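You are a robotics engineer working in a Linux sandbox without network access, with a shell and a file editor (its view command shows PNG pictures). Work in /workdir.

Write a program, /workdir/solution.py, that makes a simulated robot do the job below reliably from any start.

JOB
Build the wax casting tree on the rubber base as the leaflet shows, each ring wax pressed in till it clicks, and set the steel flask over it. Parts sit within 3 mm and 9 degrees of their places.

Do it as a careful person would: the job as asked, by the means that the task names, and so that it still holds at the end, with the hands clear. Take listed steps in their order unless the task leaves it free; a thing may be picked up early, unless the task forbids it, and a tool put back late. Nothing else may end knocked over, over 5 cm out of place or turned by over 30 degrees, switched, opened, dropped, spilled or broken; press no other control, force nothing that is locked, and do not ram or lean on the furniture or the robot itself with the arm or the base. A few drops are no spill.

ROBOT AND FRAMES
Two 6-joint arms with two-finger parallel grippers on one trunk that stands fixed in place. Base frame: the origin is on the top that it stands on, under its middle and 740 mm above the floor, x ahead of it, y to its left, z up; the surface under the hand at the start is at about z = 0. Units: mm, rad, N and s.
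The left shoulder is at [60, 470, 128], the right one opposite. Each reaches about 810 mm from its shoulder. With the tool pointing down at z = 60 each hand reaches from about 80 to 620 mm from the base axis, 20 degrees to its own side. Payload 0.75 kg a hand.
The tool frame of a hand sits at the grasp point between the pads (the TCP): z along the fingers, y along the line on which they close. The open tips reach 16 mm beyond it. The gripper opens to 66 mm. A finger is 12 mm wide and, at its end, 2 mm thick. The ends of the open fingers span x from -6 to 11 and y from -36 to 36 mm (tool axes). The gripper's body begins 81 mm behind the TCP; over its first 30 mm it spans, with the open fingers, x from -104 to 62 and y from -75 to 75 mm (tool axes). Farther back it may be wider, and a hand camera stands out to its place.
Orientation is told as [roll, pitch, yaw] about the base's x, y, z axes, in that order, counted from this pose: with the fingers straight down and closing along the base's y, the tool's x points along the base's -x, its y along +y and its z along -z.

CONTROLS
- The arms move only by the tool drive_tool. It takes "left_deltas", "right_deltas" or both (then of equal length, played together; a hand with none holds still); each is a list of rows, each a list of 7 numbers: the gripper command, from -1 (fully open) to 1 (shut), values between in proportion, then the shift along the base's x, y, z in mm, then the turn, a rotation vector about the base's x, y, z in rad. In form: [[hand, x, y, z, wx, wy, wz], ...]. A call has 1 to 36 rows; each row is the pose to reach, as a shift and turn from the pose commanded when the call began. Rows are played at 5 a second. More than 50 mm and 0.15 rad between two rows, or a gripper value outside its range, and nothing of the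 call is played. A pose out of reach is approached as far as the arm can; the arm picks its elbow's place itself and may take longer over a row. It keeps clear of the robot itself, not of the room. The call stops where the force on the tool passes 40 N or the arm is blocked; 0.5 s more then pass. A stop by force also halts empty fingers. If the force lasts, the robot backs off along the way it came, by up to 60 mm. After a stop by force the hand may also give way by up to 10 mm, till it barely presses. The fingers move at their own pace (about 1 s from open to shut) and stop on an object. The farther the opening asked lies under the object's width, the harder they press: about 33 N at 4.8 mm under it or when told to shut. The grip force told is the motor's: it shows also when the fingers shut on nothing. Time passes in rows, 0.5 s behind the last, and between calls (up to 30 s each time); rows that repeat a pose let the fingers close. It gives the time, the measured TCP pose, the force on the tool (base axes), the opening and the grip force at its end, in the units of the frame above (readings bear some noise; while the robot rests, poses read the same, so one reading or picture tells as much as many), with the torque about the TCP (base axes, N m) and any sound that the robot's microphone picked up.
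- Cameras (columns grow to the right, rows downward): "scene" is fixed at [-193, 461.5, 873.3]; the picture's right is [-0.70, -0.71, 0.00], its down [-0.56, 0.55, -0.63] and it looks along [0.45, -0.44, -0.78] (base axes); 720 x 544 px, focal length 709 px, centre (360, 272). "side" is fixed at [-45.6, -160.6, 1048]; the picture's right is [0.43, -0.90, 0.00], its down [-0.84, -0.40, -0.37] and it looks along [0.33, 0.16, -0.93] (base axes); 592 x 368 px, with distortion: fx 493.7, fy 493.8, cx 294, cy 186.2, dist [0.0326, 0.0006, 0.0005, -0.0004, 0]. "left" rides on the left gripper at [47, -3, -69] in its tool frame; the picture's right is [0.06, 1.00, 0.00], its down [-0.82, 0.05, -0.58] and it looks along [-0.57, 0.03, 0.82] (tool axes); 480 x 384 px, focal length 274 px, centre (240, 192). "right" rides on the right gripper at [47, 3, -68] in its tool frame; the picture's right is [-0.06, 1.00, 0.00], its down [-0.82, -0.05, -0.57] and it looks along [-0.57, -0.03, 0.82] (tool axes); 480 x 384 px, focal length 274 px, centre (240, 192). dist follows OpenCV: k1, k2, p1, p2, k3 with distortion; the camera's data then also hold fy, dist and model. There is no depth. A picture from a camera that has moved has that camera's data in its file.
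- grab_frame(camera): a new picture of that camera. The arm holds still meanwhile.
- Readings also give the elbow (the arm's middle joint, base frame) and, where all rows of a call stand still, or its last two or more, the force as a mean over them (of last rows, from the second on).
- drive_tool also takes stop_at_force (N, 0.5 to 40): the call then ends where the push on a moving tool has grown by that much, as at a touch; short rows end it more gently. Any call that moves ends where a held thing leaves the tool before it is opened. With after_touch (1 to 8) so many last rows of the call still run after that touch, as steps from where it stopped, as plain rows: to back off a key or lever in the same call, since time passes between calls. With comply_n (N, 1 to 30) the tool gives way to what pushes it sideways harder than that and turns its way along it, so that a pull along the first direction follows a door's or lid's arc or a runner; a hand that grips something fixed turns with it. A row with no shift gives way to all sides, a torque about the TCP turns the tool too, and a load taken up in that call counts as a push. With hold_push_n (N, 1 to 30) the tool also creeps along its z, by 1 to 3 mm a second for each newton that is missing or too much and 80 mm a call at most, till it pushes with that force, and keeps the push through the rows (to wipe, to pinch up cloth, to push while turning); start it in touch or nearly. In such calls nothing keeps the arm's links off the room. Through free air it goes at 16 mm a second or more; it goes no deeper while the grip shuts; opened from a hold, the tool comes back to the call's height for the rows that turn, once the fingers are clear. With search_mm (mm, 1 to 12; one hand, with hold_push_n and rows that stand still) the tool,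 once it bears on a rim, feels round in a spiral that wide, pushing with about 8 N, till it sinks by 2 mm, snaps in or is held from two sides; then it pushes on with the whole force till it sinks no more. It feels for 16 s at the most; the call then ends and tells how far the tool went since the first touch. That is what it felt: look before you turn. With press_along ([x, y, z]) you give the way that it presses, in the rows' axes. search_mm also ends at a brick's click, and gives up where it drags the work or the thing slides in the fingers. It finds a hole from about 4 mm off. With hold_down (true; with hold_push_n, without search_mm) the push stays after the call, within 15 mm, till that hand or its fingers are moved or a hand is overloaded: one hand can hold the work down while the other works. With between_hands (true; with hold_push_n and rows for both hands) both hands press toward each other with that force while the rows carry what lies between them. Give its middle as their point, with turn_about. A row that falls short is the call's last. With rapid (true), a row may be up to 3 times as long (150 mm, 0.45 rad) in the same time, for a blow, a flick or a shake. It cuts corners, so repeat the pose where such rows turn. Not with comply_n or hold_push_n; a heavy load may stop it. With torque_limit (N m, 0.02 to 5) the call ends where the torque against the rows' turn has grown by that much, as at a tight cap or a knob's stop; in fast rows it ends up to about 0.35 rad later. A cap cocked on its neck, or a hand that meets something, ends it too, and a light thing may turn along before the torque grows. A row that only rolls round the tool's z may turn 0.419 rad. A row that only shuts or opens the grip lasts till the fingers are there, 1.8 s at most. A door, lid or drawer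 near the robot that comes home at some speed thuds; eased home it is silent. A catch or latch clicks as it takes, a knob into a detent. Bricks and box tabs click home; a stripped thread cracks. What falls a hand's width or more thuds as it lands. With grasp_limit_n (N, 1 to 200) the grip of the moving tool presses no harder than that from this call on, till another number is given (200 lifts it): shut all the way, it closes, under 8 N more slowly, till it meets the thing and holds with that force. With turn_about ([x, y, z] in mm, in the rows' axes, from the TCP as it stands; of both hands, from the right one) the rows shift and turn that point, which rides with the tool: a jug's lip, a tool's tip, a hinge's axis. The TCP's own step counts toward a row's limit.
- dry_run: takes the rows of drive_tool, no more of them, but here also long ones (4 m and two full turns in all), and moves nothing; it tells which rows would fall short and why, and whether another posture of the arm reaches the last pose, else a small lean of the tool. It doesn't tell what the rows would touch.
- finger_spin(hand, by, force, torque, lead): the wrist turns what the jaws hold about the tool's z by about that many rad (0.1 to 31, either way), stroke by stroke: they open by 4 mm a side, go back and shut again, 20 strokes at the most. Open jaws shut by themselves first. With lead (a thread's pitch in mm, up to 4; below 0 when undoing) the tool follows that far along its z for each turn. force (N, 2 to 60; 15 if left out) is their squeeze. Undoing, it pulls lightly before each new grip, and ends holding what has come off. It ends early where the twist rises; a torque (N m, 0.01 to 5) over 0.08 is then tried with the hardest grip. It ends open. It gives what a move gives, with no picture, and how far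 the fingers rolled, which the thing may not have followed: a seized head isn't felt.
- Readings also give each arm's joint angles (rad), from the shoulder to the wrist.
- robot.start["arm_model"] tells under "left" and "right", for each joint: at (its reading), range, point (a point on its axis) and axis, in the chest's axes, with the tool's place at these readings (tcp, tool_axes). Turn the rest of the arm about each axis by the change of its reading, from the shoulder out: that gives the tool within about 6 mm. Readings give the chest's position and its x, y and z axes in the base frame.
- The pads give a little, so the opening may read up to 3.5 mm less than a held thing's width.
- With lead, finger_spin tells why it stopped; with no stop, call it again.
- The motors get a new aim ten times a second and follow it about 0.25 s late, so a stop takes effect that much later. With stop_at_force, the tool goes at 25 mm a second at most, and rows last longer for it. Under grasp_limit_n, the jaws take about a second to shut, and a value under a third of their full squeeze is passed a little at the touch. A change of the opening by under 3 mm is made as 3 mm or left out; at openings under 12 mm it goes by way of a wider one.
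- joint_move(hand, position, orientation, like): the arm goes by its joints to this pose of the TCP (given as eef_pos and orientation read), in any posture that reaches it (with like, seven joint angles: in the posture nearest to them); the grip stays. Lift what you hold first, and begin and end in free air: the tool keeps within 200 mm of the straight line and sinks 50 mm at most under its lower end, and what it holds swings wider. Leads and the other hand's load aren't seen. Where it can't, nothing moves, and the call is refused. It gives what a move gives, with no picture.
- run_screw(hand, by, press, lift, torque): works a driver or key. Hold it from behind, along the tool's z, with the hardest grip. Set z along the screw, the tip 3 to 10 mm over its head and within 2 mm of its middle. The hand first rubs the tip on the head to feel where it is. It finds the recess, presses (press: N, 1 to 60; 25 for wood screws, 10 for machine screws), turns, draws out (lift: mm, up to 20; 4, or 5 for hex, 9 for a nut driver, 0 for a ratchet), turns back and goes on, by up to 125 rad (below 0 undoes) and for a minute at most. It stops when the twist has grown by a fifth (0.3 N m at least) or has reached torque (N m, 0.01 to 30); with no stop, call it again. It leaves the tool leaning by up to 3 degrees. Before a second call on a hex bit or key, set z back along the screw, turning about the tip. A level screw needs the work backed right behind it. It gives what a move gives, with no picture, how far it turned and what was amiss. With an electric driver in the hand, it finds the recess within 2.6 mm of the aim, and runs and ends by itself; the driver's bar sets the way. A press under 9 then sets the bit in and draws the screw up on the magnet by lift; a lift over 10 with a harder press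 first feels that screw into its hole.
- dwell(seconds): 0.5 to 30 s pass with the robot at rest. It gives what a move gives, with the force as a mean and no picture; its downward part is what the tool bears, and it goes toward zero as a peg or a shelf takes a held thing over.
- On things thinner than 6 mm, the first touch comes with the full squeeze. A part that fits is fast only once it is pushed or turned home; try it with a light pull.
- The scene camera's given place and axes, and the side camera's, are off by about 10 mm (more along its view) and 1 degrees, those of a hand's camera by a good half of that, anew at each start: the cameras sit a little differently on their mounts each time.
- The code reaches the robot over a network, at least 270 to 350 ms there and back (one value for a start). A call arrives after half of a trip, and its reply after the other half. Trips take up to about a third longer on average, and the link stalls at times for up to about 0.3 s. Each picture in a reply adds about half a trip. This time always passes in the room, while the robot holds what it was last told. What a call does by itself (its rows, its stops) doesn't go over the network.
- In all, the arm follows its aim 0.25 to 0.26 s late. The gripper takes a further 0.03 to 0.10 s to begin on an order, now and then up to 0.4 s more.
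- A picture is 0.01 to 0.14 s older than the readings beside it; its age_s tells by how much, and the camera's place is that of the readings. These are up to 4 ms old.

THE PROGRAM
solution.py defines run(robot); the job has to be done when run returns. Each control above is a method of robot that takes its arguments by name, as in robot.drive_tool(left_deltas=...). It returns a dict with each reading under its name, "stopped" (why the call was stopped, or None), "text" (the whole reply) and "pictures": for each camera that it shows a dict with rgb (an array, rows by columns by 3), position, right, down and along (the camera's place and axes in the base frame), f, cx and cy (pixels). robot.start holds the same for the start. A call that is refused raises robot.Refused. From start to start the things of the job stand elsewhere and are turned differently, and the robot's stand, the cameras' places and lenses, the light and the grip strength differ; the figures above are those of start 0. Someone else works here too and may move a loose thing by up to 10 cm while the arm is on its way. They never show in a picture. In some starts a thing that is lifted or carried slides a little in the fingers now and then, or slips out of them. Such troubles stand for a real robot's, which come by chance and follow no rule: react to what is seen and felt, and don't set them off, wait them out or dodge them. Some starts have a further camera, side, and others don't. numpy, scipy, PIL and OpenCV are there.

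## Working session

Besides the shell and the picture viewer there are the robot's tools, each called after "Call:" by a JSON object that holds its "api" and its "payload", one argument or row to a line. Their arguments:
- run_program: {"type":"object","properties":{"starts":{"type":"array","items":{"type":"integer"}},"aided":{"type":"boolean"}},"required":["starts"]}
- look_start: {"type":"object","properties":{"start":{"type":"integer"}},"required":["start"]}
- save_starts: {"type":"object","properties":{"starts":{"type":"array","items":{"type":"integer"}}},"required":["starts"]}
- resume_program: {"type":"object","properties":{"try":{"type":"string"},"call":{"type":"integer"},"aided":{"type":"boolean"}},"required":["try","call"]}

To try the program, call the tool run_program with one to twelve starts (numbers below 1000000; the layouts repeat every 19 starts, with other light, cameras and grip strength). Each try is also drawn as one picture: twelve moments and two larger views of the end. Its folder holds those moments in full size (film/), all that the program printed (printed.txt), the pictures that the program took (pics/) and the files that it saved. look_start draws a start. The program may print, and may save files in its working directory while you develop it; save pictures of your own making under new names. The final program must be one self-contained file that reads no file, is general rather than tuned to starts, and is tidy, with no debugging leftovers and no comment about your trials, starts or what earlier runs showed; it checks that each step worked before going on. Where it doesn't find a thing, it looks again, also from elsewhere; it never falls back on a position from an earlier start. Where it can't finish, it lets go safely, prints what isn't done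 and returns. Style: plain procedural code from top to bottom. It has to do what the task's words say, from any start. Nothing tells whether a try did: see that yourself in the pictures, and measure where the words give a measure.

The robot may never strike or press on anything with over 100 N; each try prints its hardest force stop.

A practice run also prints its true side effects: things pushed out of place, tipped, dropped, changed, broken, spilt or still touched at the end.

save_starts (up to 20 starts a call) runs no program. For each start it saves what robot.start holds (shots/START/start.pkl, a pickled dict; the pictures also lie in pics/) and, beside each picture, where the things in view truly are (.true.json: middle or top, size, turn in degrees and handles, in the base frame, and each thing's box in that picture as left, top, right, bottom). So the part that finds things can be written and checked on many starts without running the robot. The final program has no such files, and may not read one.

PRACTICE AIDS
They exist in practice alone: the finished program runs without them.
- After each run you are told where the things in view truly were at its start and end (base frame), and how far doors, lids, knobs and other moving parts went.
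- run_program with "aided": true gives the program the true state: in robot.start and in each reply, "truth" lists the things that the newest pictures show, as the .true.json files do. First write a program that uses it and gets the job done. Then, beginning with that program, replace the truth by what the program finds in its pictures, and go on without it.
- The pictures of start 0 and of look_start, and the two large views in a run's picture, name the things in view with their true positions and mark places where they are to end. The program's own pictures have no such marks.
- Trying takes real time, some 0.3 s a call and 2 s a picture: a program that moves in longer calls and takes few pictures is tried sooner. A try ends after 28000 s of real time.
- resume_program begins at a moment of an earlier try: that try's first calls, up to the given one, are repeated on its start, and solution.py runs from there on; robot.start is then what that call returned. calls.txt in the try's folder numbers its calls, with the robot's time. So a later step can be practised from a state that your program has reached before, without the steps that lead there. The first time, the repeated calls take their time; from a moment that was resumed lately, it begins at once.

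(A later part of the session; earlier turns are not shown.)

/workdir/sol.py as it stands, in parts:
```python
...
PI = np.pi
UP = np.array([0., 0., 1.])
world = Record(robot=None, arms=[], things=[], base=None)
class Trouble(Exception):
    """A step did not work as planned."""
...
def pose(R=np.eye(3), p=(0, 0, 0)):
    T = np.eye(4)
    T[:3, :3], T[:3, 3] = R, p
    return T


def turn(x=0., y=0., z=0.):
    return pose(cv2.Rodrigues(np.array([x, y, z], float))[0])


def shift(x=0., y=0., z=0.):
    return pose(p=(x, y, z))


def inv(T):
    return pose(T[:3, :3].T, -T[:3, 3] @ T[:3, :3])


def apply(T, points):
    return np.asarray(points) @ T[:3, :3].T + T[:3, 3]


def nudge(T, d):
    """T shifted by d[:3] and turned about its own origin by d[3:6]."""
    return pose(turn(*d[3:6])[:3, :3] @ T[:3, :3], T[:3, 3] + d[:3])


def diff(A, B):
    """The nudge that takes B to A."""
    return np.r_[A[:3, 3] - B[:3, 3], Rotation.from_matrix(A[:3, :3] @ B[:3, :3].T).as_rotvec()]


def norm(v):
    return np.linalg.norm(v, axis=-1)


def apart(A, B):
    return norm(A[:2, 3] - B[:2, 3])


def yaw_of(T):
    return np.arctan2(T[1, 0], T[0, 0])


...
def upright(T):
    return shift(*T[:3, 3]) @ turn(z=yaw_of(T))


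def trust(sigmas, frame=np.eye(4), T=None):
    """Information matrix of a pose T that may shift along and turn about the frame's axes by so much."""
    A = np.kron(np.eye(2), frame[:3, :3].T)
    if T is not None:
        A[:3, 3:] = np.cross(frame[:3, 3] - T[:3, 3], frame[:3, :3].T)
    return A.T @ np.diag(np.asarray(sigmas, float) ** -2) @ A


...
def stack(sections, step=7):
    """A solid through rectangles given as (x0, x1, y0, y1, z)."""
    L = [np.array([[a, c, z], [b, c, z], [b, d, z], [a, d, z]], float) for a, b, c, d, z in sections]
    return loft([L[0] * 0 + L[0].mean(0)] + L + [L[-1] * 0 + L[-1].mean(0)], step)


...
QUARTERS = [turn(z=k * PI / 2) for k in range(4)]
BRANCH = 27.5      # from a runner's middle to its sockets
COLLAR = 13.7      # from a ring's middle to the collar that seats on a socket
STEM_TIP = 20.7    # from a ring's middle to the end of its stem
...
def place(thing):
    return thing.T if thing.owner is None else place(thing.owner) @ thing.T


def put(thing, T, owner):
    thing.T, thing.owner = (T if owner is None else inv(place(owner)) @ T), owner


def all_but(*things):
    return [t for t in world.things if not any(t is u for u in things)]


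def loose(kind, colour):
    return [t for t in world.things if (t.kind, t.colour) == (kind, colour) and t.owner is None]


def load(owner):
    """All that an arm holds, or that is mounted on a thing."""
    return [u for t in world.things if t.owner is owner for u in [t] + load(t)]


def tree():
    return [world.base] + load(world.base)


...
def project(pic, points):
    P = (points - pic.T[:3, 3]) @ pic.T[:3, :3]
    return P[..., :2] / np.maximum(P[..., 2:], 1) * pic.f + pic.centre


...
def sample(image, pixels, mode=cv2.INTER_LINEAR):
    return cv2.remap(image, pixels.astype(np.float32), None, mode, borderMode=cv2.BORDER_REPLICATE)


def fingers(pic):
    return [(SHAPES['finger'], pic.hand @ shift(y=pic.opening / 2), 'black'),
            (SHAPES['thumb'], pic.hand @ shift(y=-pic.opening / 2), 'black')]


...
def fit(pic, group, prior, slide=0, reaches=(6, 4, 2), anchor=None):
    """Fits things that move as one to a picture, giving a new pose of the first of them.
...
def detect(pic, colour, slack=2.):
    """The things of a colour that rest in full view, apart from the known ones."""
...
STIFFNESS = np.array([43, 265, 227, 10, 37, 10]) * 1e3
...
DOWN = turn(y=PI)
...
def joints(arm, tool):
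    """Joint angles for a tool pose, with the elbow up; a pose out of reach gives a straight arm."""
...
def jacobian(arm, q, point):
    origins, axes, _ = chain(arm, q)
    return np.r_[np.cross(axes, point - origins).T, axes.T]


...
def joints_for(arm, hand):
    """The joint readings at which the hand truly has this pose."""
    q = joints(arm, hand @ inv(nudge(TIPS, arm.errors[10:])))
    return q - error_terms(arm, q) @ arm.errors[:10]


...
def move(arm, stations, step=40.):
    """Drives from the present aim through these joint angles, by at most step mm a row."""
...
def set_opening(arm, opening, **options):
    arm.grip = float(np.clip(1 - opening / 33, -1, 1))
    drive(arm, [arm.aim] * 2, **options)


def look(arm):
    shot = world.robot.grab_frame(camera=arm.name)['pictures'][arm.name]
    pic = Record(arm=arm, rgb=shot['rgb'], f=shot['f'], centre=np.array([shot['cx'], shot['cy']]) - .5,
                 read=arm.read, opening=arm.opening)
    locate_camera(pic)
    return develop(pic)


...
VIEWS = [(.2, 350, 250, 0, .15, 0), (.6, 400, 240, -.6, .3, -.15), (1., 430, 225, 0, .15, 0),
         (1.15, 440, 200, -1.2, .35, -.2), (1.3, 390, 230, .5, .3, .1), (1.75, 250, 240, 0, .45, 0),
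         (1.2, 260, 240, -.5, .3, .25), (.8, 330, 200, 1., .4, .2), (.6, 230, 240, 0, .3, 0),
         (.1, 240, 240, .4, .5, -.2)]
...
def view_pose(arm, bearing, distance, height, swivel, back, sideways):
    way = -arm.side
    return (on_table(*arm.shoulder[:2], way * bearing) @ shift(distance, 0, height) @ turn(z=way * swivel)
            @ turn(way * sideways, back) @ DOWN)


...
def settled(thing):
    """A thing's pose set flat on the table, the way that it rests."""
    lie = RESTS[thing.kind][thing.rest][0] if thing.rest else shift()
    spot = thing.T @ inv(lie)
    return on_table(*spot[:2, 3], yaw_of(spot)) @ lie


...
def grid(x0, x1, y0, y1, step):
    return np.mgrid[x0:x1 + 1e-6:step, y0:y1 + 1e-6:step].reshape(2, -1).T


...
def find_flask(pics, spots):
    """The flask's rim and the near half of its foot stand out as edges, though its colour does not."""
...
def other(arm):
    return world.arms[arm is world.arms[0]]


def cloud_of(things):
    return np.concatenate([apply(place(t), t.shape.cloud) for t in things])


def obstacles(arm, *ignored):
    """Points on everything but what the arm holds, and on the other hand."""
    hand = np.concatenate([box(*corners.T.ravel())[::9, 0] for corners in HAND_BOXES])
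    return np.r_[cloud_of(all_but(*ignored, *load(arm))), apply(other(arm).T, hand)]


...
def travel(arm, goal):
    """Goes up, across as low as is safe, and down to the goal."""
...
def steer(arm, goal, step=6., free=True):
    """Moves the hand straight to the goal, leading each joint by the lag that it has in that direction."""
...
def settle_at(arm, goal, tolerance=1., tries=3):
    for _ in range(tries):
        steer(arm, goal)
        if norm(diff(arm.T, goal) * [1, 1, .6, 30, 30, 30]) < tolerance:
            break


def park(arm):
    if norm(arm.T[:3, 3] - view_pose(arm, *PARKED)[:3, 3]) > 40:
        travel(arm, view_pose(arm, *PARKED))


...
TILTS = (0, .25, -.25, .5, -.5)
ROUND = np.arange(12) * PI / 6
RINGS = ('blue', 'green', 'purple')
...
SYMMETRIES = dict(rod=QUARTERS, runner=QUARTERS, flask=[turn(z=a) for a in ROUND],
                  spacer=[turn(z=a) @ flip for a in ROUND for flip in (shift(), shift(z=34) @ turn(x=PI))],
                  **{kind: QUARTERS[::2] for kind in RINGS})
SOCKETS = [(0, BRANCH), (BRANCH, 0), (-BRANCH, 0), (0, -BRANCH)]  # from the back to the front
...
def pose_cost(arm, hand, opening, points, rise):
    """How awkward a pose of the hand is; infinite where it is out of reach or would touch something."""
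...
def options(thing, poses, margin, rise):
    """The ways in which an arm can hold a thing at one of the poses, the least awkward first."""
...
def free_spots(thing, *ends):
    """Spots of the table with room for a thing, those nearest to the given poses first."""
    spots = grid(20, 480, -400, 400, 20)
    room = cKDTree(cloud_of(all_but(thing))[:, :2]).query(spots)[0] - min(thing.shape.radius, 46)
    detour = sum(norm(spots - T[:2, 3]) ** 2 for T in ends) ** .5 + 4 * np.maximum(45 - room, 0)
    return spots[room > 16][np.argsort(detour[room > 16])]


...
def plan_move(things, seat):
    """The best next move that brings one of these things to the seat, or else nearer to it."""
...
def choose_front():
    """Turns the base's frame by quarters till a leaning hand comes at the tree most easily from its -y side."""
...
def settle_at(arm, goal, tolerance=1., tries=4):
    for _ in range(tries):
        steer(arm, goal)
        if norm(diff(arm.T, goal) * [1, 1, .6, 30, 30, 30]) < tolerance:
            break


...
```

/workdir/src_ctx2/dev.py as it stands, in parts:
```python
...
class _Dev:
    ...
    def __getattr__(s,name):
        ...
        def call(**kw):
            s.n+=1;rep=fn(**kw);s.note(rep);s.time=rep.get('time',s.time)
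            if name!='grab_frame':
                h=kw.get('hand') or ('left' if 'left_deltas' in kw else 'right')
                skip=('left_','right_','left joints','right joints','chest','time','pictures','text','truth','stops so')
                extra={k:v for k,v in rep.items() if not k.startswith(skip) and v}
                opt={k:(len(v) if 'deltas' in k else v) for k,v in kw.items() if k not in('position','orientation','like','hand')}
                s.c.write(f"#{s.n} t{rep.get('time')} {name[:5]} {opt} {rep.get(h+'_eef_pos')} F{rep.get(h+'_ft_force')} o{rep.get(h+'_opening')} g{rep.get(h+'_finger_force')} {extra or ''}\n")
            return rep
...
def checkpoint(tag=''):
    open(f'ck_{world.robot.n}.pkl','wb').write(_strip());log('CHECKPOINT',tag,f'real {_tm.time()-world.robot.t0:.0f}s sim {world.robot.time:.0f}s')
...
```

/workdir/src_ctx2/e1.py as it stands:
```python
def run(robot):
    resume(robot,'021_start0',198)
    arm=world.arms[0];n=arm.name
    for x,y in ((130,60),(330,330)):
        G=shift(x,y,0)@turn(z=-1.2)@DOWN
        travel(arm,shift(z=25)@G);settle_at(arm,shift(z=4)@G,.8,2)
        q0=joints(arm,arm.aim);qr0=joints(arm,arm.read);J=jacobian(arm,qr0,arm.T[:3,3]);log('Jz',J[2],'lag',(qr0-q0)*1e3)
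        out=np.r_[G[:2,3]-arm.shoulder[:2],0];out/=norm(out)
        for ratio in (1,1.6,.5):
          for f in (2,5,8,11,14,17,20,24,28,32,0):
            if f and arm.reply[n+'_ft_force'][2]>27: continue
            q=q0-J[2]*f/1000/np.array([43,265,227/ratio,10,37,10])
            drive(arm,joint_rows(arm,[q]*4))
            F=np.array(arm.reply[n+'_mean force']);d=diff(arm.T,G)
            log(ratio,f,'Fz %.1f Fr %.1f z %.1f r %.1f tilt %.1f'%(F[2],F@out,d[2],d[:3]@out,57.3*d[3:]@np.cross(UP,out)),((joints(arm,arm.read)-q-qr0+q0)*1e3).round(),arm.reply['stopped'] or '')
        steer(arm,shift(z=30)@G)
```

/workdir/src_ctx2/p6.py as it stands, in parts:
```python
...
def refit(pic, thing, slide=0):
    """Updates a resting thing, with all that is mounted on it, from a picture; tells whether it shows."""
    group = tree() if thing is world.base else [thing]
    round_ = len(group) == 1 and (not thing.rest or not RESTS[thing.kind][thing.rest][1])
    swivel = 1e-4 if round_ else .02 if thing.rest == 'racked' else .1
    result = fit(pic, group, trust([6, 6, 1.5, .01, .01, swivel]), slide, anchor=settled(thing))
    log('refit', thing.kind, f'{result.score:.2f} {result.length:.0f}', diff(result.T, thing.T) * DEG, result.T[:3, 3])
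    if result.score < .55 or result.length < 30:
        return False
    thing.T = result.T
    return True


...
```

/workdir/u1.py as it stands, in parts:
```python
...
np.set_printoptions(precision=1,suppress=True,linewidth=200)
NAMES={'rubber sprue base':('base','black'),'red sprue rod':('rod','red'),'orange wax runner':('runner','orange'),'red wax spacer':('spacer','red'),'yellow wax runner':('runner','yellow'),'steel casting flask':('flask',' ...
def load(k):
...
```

```bash
cd /workdir && cat > src/p7.py <<'EOF'
# ---------------------------------------------------------------- watching

def refit(pic, thing, slide=0):
    """Updates a resting or mounted thing from a picture; tells whether it shows there."""
    swivel = 1e-4 if thing.kind in ('base', 'flask', 'spacer') and thing.rest != 'lying' else .1
    if thing.owner is None:
        anchor, prior = settled(thing), trust([6, 6, 1.5, .01, .01, swivel])
    else:
        play = .7 if thing.kind == 'rod' else 2
        anchor = place(thing.owner) @ thing.seat @ turn(z=yaw_of(thing.T))
        prior = trust([play, play, play / 2, .05, .05, swivel])
    reaches = (20, 14, 10, 6, 4, 2) if slide and thing.kind == 'flask' else (8, 6, 4, 2)
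    result = fit(pic, [thing], prior, slide, reaches, anchor)
    log('refit', thing.kind, f'{result.score:.2f} {result.length:.0f}', diff(result.T, place(thing)) * DEG, diff(result.T, anchor)[2:] * DEG[2:])
    if result.score < .55 or result.length < 30:
        return False
    put(thing, result.T, thing.owner)
    return True


def refit_held(pic, thing):
    """Updates where a thing sits between the fingers, even if it has slid; tells whether it shows there."""
    prior = trust([1.5, .4, 1., .04, .06, .04], pic.hand, place(thing))
    result = fit(pic, [thing], prior, 0, (8, 5, 3, 2), pic.hand @ thing.gripped)
    moved = diff(result.T, pic.hand @ thing.gripped)
    if result.score < .72 or moved @ prior @ moved > 9:
        for slide in (0, 40):
            slid = fit(pic, [thing], prior / 25, slide, (18, 14, 10, 8, 5, 3, 2))
            log('slid?', f'{result.score:.2f} {slid.score:.2f} {moved @ prior @ moved:.1f}')
            if slid.score > result.score and slid.length > 30:
                result, thing.gripped = slid, inv(pic.hand) @ slid.T
    log('held', thing.kind, f'{result.score:.2f} {result.length:.0f}', diff(inv(pic.hand) @ result.T, thing.gripped) * DEG)
    if result.score < .5 or result.length < 30:
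        return False
    put(thing, result.T, pic.arm)
    return True


def lineage(thing):
    return lineage(thing.owner) + [thing] if thing else []


def watch(arm, thing=None, slide=0):
    """Looks at what the hand holds, and at a thing with all that it is mounted on."""
    pic = look(arm)
    for held in load(arm):
        if not refit_held(pic, held):
            raise Trouble(f'the {title(held)} does not show in the fingers')
    unseen = [t for t in lineage(thing) if not refit(pic, t, slide if t.owner is None else slide // 3)]
    if unseen and (slide or unseen[-1] is thing):
        world.astray = unseen[0]
        raise Trouble(f'the {title(unseen[0])} does not show where it was')
    return pic


def find_hole(pic):
    """Turns the base's frame till its square hole lies on the dark square in the picture."""
    side = np.c_[np.full(7, 4.3), np.linspace(-3.4, 3.4, 7), np.full(7, 22.)]
    pairs = np.stack([np.concatenate([apply(Q, side + [d, 0, 0]) for Q in QUARTERS]) for d in (-.6, .6)])
    spots, found = np.c_[grid(-1.5, 1.5, -1.5, 1.5, .25), np.zeros(169)], []
    for yaw in np.radians(np.arange(-45, 45, .5)):
        points = apply(world.base.T, apply(turn(z=yaw), pairs)[:, None] + spots[:, None])
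        inner, outer = (sample(pic.luma, project(pic, p)) for p in points)
        found.append((((outer - inner) / (outer + inner + 10)).mean(1).max(), yaw))
    log('hole', f'{max(found)[0]:.2f} {min(found)[0]:.2f}', np.degrees(max(found)[1]), np.degrees(yaw_of(world.base.T) + max(found)[1]) % 90)
    world.base.T = world.base.T @ turn(z=max(found)[1])


def find_tree_turn(pic):
    """After the base was moved: the turn at which the parts on it fit the picture best."""
    base, found = world.base, []
    for T in [base.T @ turn(z=yaw) for yaw in np.arange(-PI / 2, PI / 2, .1)]:
        base.T = T
        result = fit(pic, load(base), trust([2, 2, 1, .02, .02, .05]))
        found.append((result.score, T @ turn(z=diff(result.T, place(load(base)[0]))[5])))
    base.T = max(found, key=lambda f: f[0])[1]


def search_views(thing):
    """Views around where a thing was last seen, and then all over the table."""
    arm = min(world.arms, key=lambda a: apart(a.T, place(thing)))
    x, y = place(thing)[:2, 3] - arm.shoulder[:2]
    bearing, distance = -arm.side * np.arctan2(y, x), np.hypot(x, y)
    views = [(arm, view_pose(arm, bearing + aside, np.clip(distance + out, 220, 490), 180, swivel, .1, 0))
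             for aside, out, swivel in ((0, -50, 0), (0, 30, 0), (-.15, -30, 1), (.15, -30, -1))]
    return views + [(a, view_pose(a, *view) @ turn(z=swivel))
                    for swivel in (.3, -.3) for a in (arm, other(arm)) for view in VIEWS]


def search(thing):
    """Finds a thing again that is not where it was thought to be."""
    pics = []
    for arm, view in search_views(thing):
        park(other(arm))
        travel(arm, view)
        if not load(arm) and arm.opening < 60:
            set_opening(arm, 66)
        pics.append(look(arm))
        if thing.seat is not None and all([refit(pics[-1], t, 8) for t in lineage(thing)]):
            return
        if thing.seat is not None and load(thing):
            continue
        world.things = all_but(thing)
        if thing.kind == 'flask':
            found = [find_flask(pics[-4:], grid(-40, 600, -520, 520, 5))] if len(pics) > 2 else []
        else:
            found = detect(pics[-1], thing.colour)
        world.things.append(thing)
        found = [t for t in found if t and t.kind == thing.kind]
        if found:
            match = min(found, key=lambda t: apart(t.T, place(thing)))
            keep_turn = turn(z=yaw_of(thing.T) - yaw_of(match.T)) if thing is world.base else shift()
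            thing.T, thing.rest, thing.owner, thing.seat = settled(match) @ keep_turn, match.rest, None, None
            if load(thing):
                find_tree_turn(pics[-1])
            log('FOUND', thing.kind, thing.rest, thing.T[:3, 3])
            return
    raise Trouble(f'the {title(thing)} is nowhere to be seen')


EOF
cat > src/p8.py <<'EOF'
# ---------------------------------------------------------------- handling

SQUEEZE = dict(rod=200, runner=200, flask=200, spacer=7, blue=7, green=7, purple=7)  # thin wax cracks in a firm grip
# Sideways offsets at which a tight fit is tried, one after another.
PROBES = [(0, 0)] * 2 + [(r * np.cos(a), r * np.sin(a)) for r, n in ((.6, 5), (0, 1), (1.1, 7)) for a in np.arange(n) * 4 * PI / n]


def lift(arm, height, step=6.):
    steer(arm, shift(z=height) @ arm.T, step, free=False)


def take_hold(arm, thing, grasp):
    """Lowers the fingers around a thing, correcting by sight on the way, and closes them."""
    def hand(height):
        return shift(z=height) @ place(thing) @ grasp.T

    top = cloud_of([thing])[:, 2].max() - hand(0)[2, 3]
    park(other(arm))
    set_opening(arm, grasp.width + 12)
    travel(arm, hand(top + 32))
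    for height, slide, tolerance in ((top + 11, 25, 2), (4, 0, 1.2), (0, 0, .9)):
        watch(arm, thing, slide)
        settle_at(arm, hand(height), tolerance)
    for _ in range(4):
        set_opening(arm, 0, grasp_limit_n=SQUEEZE[thing.kind])
        if arm.opening < grasp.width + 1:
            break
        lift(arm, .7)
    log('gripped', thing.kind, arm.opening, arm.reply[arm.name + '_finger_force'], diff(inv(arm.T) @ hand(0), np.eye(4)) * DEG)
    if not -2.5 < arm.opening - grasp.width < 1.5:
        raise Trouble(f'the fingers did not close on the {title(thing)}')


def pick_up(arm, thing, grasp):
    take_hold(arm, thing, grasp)
    offset = diff(inv(arm.T) @ thing.T @ grasp.T, np.eye(4)) * [1, 0, 1, 0, 1, 0]  # the fingers centre the rest
    thing.T = thing.gripped = nudge(np.eye(4), offset) @ inv(grasp.T)
    thing.owner, thing.width = arm, arm.opening
    lift(arm, 30)
    watch(arm)


def let_go(arm, thing, owner, gap=9.):
    """Opens the fingers a little and draws them straight up, clear of what they held."""
    set_opening(arm, arm.opening + (4 if thing.kind == 'purple' and owner else gap))
    put(thing, place(thing), owner)
    lift(arm, cloud_of(tree() if owner else [thing])[:, 2].max() + 18 - arm.T[2, 3], 4)


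def set_down(arm, thing, T):
    """Lowers a held thing to the table in about this pose, and lets go."""
    travel(arm, shift(z=30) @ T @ inv(thing.T))
    refit_held(look(arm), thing)
    settle_at(arm, shift(z=4) @ T @ inv(thing.T), 1.5)
    steer(arm, shift(z=-1) @ T @ inv(thing.T), 3, free=False)
    let_go(arm, thing, None, 12)


def get_rid_of(arm, thing):
    """Sets a held thing down on a free spot, however it sits in the fingers."""
    points = obstacles(arm)
    drop = min(cloud_of([thing])[:, 2].min(), arm.T[2, 3] - 5)
    for spot in free_spots(thing, arm.T)[::3]:
        for yaw in (0, .8, -.8):
            T = shift(*spot, -drop) @ turn(z=yaw) @ shift(*-place(thing)[:2, 3]) @ place(thing)
            if pose_cost(arm, T @ inv(thing.T), arm.opening + 12, points, 40, 2.) < 30:
                return set_down(arm, thing, T)
    raise Trouble(f'there is no room to set the {title(thing)} down')


def home(parent, seat):
    """Where a part belongs. Rings follow their runner's hub, but not the slack in its turn."""
    if parent.kind == 'runner':
        return pose(world.base.T[:3, :3], place(parent)[:3, 3]) @ seat
    return world.base.T @ (seat if parent is world.base else parent.seat @ seat)


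def mouth(kind, parent, seat):
    """The thing that a part goes into or over, and the part's pose when it just begins to."""
    if kind in ('runner', 'spacer'):
        rod = next(t for t in tree() if t.kind == 'rod')
        return rod, upright(place(rod) @ shift(z=76))
    entry = place(parent) @ seat @ shift(z=dict(rod=16, flask=11.5).get(kind, STEM_TIP - COLLAR))
    return parent, pose(upright(world.base.T)[:3, :3], entry[:3, 3])


def stops(kind):
    """The heights above the mouth at which the hand stops to look."""
    return (118, 102, 80, 40, 10) if kind == 'flask' else (26, 8)


def turn_to_suit(arm, thing, goal, rise):
    """Counts a held thing's pose from that one of its like sides which suits the arm best at the goal."""
    points = cloud_of(all_but(thing))
    cost, k = min((pose_cost(arm, goal @ inv(thing.T @ S), arm.opening, points, rise, 1.), k)
                  for k, S in enumerate(SYMMETRIES[thing.kind]))
    if cost == np.inf:
        raise Trouble(f'the {title(thing)} cannot be mounted the way that it is held')
    thing.T, thing.gripped = thing.T @ SYMMETRIES[thing.kind][k], thing.gripped @ SYMMETRIES[thing.kind][k]


def insert(arm, thing, parent, seat):
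    """Lines a held part up over its place, feels it in with light touches, lets it down and lets go."""
    def entry():
        return mouth(thing.kind, parent, seat)[1]

    def hand(height, ahead=0., aside=0.):
        T = entry() @ inv(thing.T)
        return shift(*height * UP + aside * T[:3, 1] + ahead * np.cross(UP, T[:3, 1])) @ T

    guide, heights = mouth(thing.kind, parent, seat)[0], stops(thing.kind)
    rise = entry()[2, 3] + heights[0] - home(parent, seat)[2, 3]
    peek = (-8, 14) if guide.kind == 'rod' else (0, 0)  # in line, the part would hide the rod
    turn_to_suit(arm, thing, home(parent, seat), rise)
    travel(arm, hand(heights[0] + 4, *peek))
    pic = watch(arm, guide, 25)
    if thing.kind == 'rod':
        find_hole(pic)
        turn_to_suit(arm, thing, home(parent, seat), rise)
        travel(arm, hand(heights[0]))
        find_hole(watch(arm, guide, 25))
    for height in heights[1:-1]:
        settle_at(arm, hand(height), 1.5)
        watch(arm, guide)
    for probe in PROBES:
        if any(peek):
            steer(arm, hand(heights[0], *peek))
            watch(arm, guide, 12)
            steer(arm, hand(heights[0] - 3))
        steer(arm, hand(heights[-1], *probe))
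        if not any(peek):
            watch(arm, guide)
        settle_at(arm, hand(3.5, *probe), .8)
        steer(arm, hand(-7, *probe), 2.5, free=False)
        watch(arm, None if any(peek) else guide)
        offset = diff(place(thing), entry())
        log('PECK', thing.kind, offset * DEG, arm.reply[arm.name + '_mean force'])
        if offset[2] < -4 and norm(offset[:2]) < 4:
            break
        lift(arm, 8)
    else:
        raise Trouble(f'the {title(thing)} does not go in')
    for _ in range(1 if thing.kind in RINGS else 6):
        height = place(thing)[2, 3] - home(parent, seat)[2, 3]
        rest = .5 if thing.kind in RINGS else -2
        steer(arm, shift(z=max(height - 20, rest)) @ home(parent, seat) @ inv(thing.T), 3, free=False)
        log('SLIDE', thing.kind, diff(place(thing), home(parent, seat)) * DEG, arm.reply[arm.name + '_mean force'])
        if place(thing)[2, 3] - home(parent, seat)[2, 3] < 1:
            break
    thing.seat, thing.rest = seat, None
    let_go(arm, thing, parent)
    thing.T = seat
    watch(arm, thing, 12)


def straighten(ring):
    """Takes a mounted ring from above and sets it, with what it is fixed to, square with the base."""
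    way = (options(ring, [place(ring)], 12, 35) or [None])[0]
    if way:
        take_hold(way.arm, ring, way.grasp)
        for _ in range(2):
            watch(way.arm, ring)
            error = diff(home(ring.owner, ring.seat), place(ring)) * [1, 1, 0, 0, 0, 1]
            steer(way.arm, nudge(place(ring), error) @ inv(place(ring)) @ way.arm.T, 2, free=False)
        let_go(way.arm, ring, ring.owner)


def askew(ring):
    error = diff(place(ring), home(ring.owner, ring.seat))
    log('ASKEW?', ring.kind, error * DEG, np.degrees(yaw_of(ring.T)))
    return norm(error[:2]) > 1.8 or not ring.clicked and abs(error[5]) > .07


def hover_over(rings):
    """Brings a fingertip over each of two opposite rings, or both over one; gives the arm and its pose on the tops."""
    x, y = rings[0].seat[:2, 3]
    opening, yaws = (2 * BRANCH - 1.5, np.arctan2(y, x) + ROUND[3::6]) if len(rings) > 1 else (3, ROUND[::3])
    top = shift(*np.mean([apply(place(r), r.shape.cloud.max(0) * UP) for r in rings], 0)) @ turn(z=yaw_of(world.base.T))
    points = cloud_of(all_but(*rings))
    cost, arm, G = min(((pose_cost(arm, top @ G, opening, points, 45) + .003 * apart(arm.T, top), arm, G)
                        for arm in world.arms for yaw in yaws for tilt in TILTS
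                        for G in [turn(z=yaw) @ turn(y=tilt) @ DOWN @ shift(x=4.9 * np.sign(tilt))]),
                       key=lambda way: way[0])
    if cost == np.inf:
        raise Trouble('neither arm can press the rings in')
    park(other(arm))
    travel(arm, shift(z=max(100 - top[2, 3], 25)) @ top @ G)
    set_opening(arm, opening)
    return arm, G


def ring_tops(arm, rings, slide=0):
    """Looks at the rings; gives the pose midway between their tops."""
    pic = watch(arm, rings[0], slide)
    if not refit(pic, rings[-1]):
        watch(arm, rings[-1], slide)
    tops = [apply(place(ring), ring.shape.cloud.max(0) * UP) for ring in rings]
    return shift(*np.mean(tops, 0)) @ turn(z=yaw_of(place(rings[0].owner)))


def press(rings):
    """Presses rings in till they click. Opposite rings are pressed together, as one alone would tip the runner."""
    for attempt in range(4):
        arm, G = hover_over(rings)
        top = ring_tops(arm, rings, 25)
        crooked = [ring for ring in rings if askew(ring)]
        if not crooked or attempt == 3:
            break
        straighten(crooked[0])
    steer(arm, shift(z=9) @ top @ G)
    top = ring_tops(arm, rings)
    settle_at(arm, shift(z=3.5) @ top @ G, .8, 4)
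    goal = world.clicks + sum(not ring.clicked for ring in rings)
    steer(arm, shift(z=-2) @ top @ G, 2.5, free=False)
    touch, q = arm.T, joints(arm, arm.aim)
    for step in range(20):
        force = arm.reply[arm.name + '_mean force'][2]
        log('PRESS', diff(arm.T, top @ G) * DEG, arm.reply[arm.name + '_mean force'], arm.reply.get('heard'))
        if world.clicks >= goal or force > 12 + 10 * len(rings):
            break
        drift = diff(touch, arm.T) * [1, 1, 0, 1, 1, 1]
        q = q + .4 * (joints_for(arm, nudge(arm.T, drift)) - joints_for(arm, arm.T))
        q = q - jacobian(arm, q, arm.T[:3, 3])[2] * 3 / STIFFNESS
        move(arm, [q] * 3)
    move(arm, [joints_for(arm, shift(z=1) @ arm.T) - arm.lag.mean(0)], 4)
    lift(arm, max(100 - top[2, 3], 25))
    if world.clicks < goal:
        raise Trouble(f'a {title(rings[0])} did not click')
    for ring in rings:
        ring.clicked = True
    ring_tops(arm, rings, 12)
    if askew(rings[0]):
        straighten(rings[0])


# ---------------------------------------------------------------- the job

def mount(kind, colour, parent, seat):
    """Fetches a part, by way of a spot on the table if need be, and puts it in its seat."""
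    for _ in range(4):
        if any(t.owner is parent and np.array_equal(t.seat, seat) for t in world.things):
            return
        held = [t for arm in world.arms for t in load(arm)]
        if held:
            clicks = world.clicks
            insert(held[0].owner, held[0], parent, seat)
            held[0].clicked = world.clicks > clicks
            return
        rise = mouth(kind, parent, seat)[1][2, 3] + stops(kind)[0] - home(parent, seat)[2, 3]
        plan = plan_move(loose(kind, colour), home(parent, seat), rise)
        log('PLAN', kind, plan.arm.name, f'{plan.cost:.0f}', plan.rest, plan.goal[:3, 3], plan.grasp.width, plan.grasp.T[:3, 2])
        pick_up(plan.arm, plan.thing, plan.grasp)
        checkpoint('picked')
        if plan.rest:
            set_down(plan.arm, plan.thing, plan.goal)
            plan.thing.rest = plan.rest
    raise Trouble(f'no good grip was found on the {colour} part')


def recover(keep=False):
    """After a setback, frees the hands and finds again whatever has gone astray."""
    for arm in world.arms:
        if not load(arm) and arm.grip > .99:
            set_opening(arm, arm.opening + 12)
        if arm.T[2, 3] < 130:
            lift(arm, 30)
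    astray, world.astray = world.astray, None
    if astray:
        search(astray)
    for arm in world.arms:
        for thing in load(arm):
            if arm.opening < thing.width - 3:
                put(thing, place(thing), None)
            elif not astray:
                get_rid_of(arm, thing)
            if thing.owner is None:
                search(thing)


def persist(step, *details):
    """Does a step of the job, starting it afresh after a setback."""
    for attempt in range(6):
        try:
            if attempt:
                recover()
            return step(*details)
        except Trouble as trouble:
            print(f'Setback: {trouble}.')
            log('SETBACK', trouble)
    raise Trouble('too many setbacks')


def part(kind, colour):
    return next(t for t in world.things if (t.kind, t.colour) == (kind, colour))


def leaflet_steps():
    """Does the leaflet's steps in their order, naming each before it begins."""
    base = world.base
    yield 'rod'
    persist(mount, 'rod', 'red', base, shift(z=6))
    for colour, ring_colour, height in (('orange', 'blue', 22), ('yellow', 'green', 68)):
        if colour == 'yellow':
            yield 'spacer'
            persist(mount, 'spacer', 'red', base, shift(z=34))
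        elif len(tree()) < 3:
            choose_front()
        yield colour + ' runner'
        persist(mount, 'runner', colour, base, shift(z=height))
        runner = part('runner', colour)
        for socket in SOCKETS:
            yield ring_colour + ' rings'
            persist(mount, ring_colour, ring_colour, runner, shift(*socket, 12 + COLLAR))
        for axis in (0, 1):
            yield 'press'
            pair = [ring for ring in load(runner) if ring.seat[axis, 3]]
            if not all(ring.clicked for ring in pair):
                persist(press, pair)
    yield 'purple ring'
    persist(mount, 'purple', 'purple', part('rod', 'red'), shift(z=76 + COLLAR))
    yield 'press'
    if not part('purple', 'purple').clicked:
        persist(press, [part('purple', 'purple')])
    yield 'flask'
    persist(mount, 'flask', 'steel', base, shift(z=5))
EOF
cat /tmp/a.txt /tmp/b.txt
```

```text
0 37s RO:l5 RU:l6 BL:l5 BL:l5 BL:l5 BL:l5 SP:r6 RU:l6 GR:r13/.9 GR:r15/.9 GR:r13/.9 GR:r20>r13/.9 PU:r21>r15/.9 FL:r5
1 42s RO:l5 RU:l7 BL:l6 BL:l5 BL:l5 BL:l5 SP:l6 RU:l9/.3 GR:r13/.9 GR:r20>r12/.9 GR:r22>l14/.9 GR:l23>l13/.8 PU:FAIL FL:r5
2 91s RO:l5 RU:l6 BL:l5 BL:l5 BL:l5 BL:l6 SP:l6 RU:l8 GR:l14/.9 GR:l14/.9 GR:l17>l13/.9 GR:r17>l12/.9 PU:r19>l15/.9 FL:r7>l4
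3 82s RO:l5 RU:l10/.3 BL:l6 BL:l5 BL:l6 BL:l10/.3 SP:r6 RU:l9/.3 GR:r18>r13/.9 GR:r18>r14/.9 GR:r17>r12/.9 GR:r22>r12/.9 PU:r22>r15/.9 FL:r4
4 20s RO:l5 RU:l6 BL:l6 BL:l5 BL:l5 BL:l6 SP:r6 RU:l6 GR:r13/.9 GR:l13/.9 GR:l13/.9 GR:l17/.9 PU:r25>r15/.9 FL:r5
5 35s RO:l5 RU:l6 BL:l5 BL:l5 BL:l5 BL:l6 SP:l6 RU:l7 GR:r13/.9 GR:r17/.8 GR:r18>r13/.9 GR:r19>r13/.9 PU:r16/.9 FL:r6/.3
6 22s RO:l5 RU:l6 BL:l6 BL:l5 BL:l5 BL:l6 SP:l9/.3 RU:l6 GR:r12/.9 GR:r13/.9 GR:r14/.9 GR:r22>r13/.8 PU:r15/.9 FL:r5
7 27s RO:l5 RU:l6 BL:l5 BL:l5 BL:l5 BL:l5 SP:r8 RU:l6 GR:r13/.9 GR:r13/.9 GR:r14/.9 GR:r21>r15/.9 PU:FAIL FL:r6/.3
8 73s RO:l5 RU:l7 BL:l6 BL:l6 BL:l5 BL:l6 SP:r7 RU:l6 GR:l18>l13/.9 GR:r21>l14/.9 GR:r18>l13/.9 GR:r20>l15/.9 PU:l25>l15/.9 FL:r4
9 51s RO:l5 RU:l6 BL:l5 BL:l5 BL:l5 BL:l5 SP:r6 RU:l9 GR:r14/.9 GR:r15/.8 GR:r17>r13/.9 GR:r20>r13/.9 PU:r21>r15/.9 FL:r4
10 40s RO:l5 RU:l7 BL:l5 BL:l5 BL:l5 BL:l5 SP:r8/.3 RU:l6 GR:r14/.9 GR:l15/.9 GR:r16>l12/.9 GR:r18>l13/.9 PU:r22>l15/.9 FL:r7/.3
11 39s RO:l5 RU:l7 BL:l6 BL:l5 BL:l5 BL:l6 SP:r6 RU:l7 GR:l13/.9 GR:r14/.9 GR:l19>l12/.9 GR:r25>r13/.9 PU:r23>r15/.9 FL:r5
12 30s RO:l5 RU:l8 BL:l8/.3 BL:l10/.3 BL:l5 BL:l6 SP:r5 RU:l8/.3 GR:r14/1.0 GR:r17/.8 GR:r21>r13/1.0 GR:l25>l13/1.0 PU:r19/1.0 FL:r5
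13 80s RO:l5 RU:r7 BL:l5 BL:l5 BL:l5 BL:l6 SP:r7 RU:l6 GR:r13/.9 GR:r16>r12/.9 GR:r16>r12/.9 GR:r19>r12/.9 PU:r20>r14/.9 FL:r5
14 110s RO:r12/.5 RU:l9>r6 BL:r13/.6 BL:r19/.8 BL:l16/.6 BL:l13/.6 SP:r5 RU:l9>r6 GR:l15/.9 GR:r16>r12/.9 GR:r17>r12/.9 GR:r20>r12/.9 PU:l19/.9 FL:r4
15 42s RO:l8/.3 RU:l9/.3 BL:l9/.3 BL:l12/.3 BL:l7/.3 BL:l9/.3 SP:r7 RU:r6 GR:r12/.9 GR:r12/.9 GR:r17>r12/.9 GR:r19>r12/.9 PU:r20>r14/.9 FL:r4
16 97s RO:r13/.8 RU:l10>r6 BL:r13/.6 BL:r17/.8 BL:l30>r14/.9 BL:l30>r14/.9 SP:r5 RU:l9>r6 GR:r13/.9 GR:r14/.9 GR:r16>r12/.9 GR:r22>r12/.9 PU:l19>r15/.9 FL:r4
17 105s RO:l10/.5 RU:l13/.5 BL:l10/.3 BL:r16/.6 BL:l30>r14/.9 BL:l16/.5 SP:r7 RU:l9>r6 GR:r13/.9 GR:l16>r12/.9 GR:r16>r12/.9 GR:l17>r12/.9 PU:r20/.9 FL:r4
18 74s RO:r12/.5 RU:r6 BL:r15/.8 BL:r17/.8 BL:l30>r14/.9 BL:l12/.5 SP:l12/.5 RU:r11/.3 GR:r14/.9 GR:l17>r12/.9 GR:r16>r12/.9 GR:r17>r12/.9 PU:r20>r14/.9 FL:r4
```

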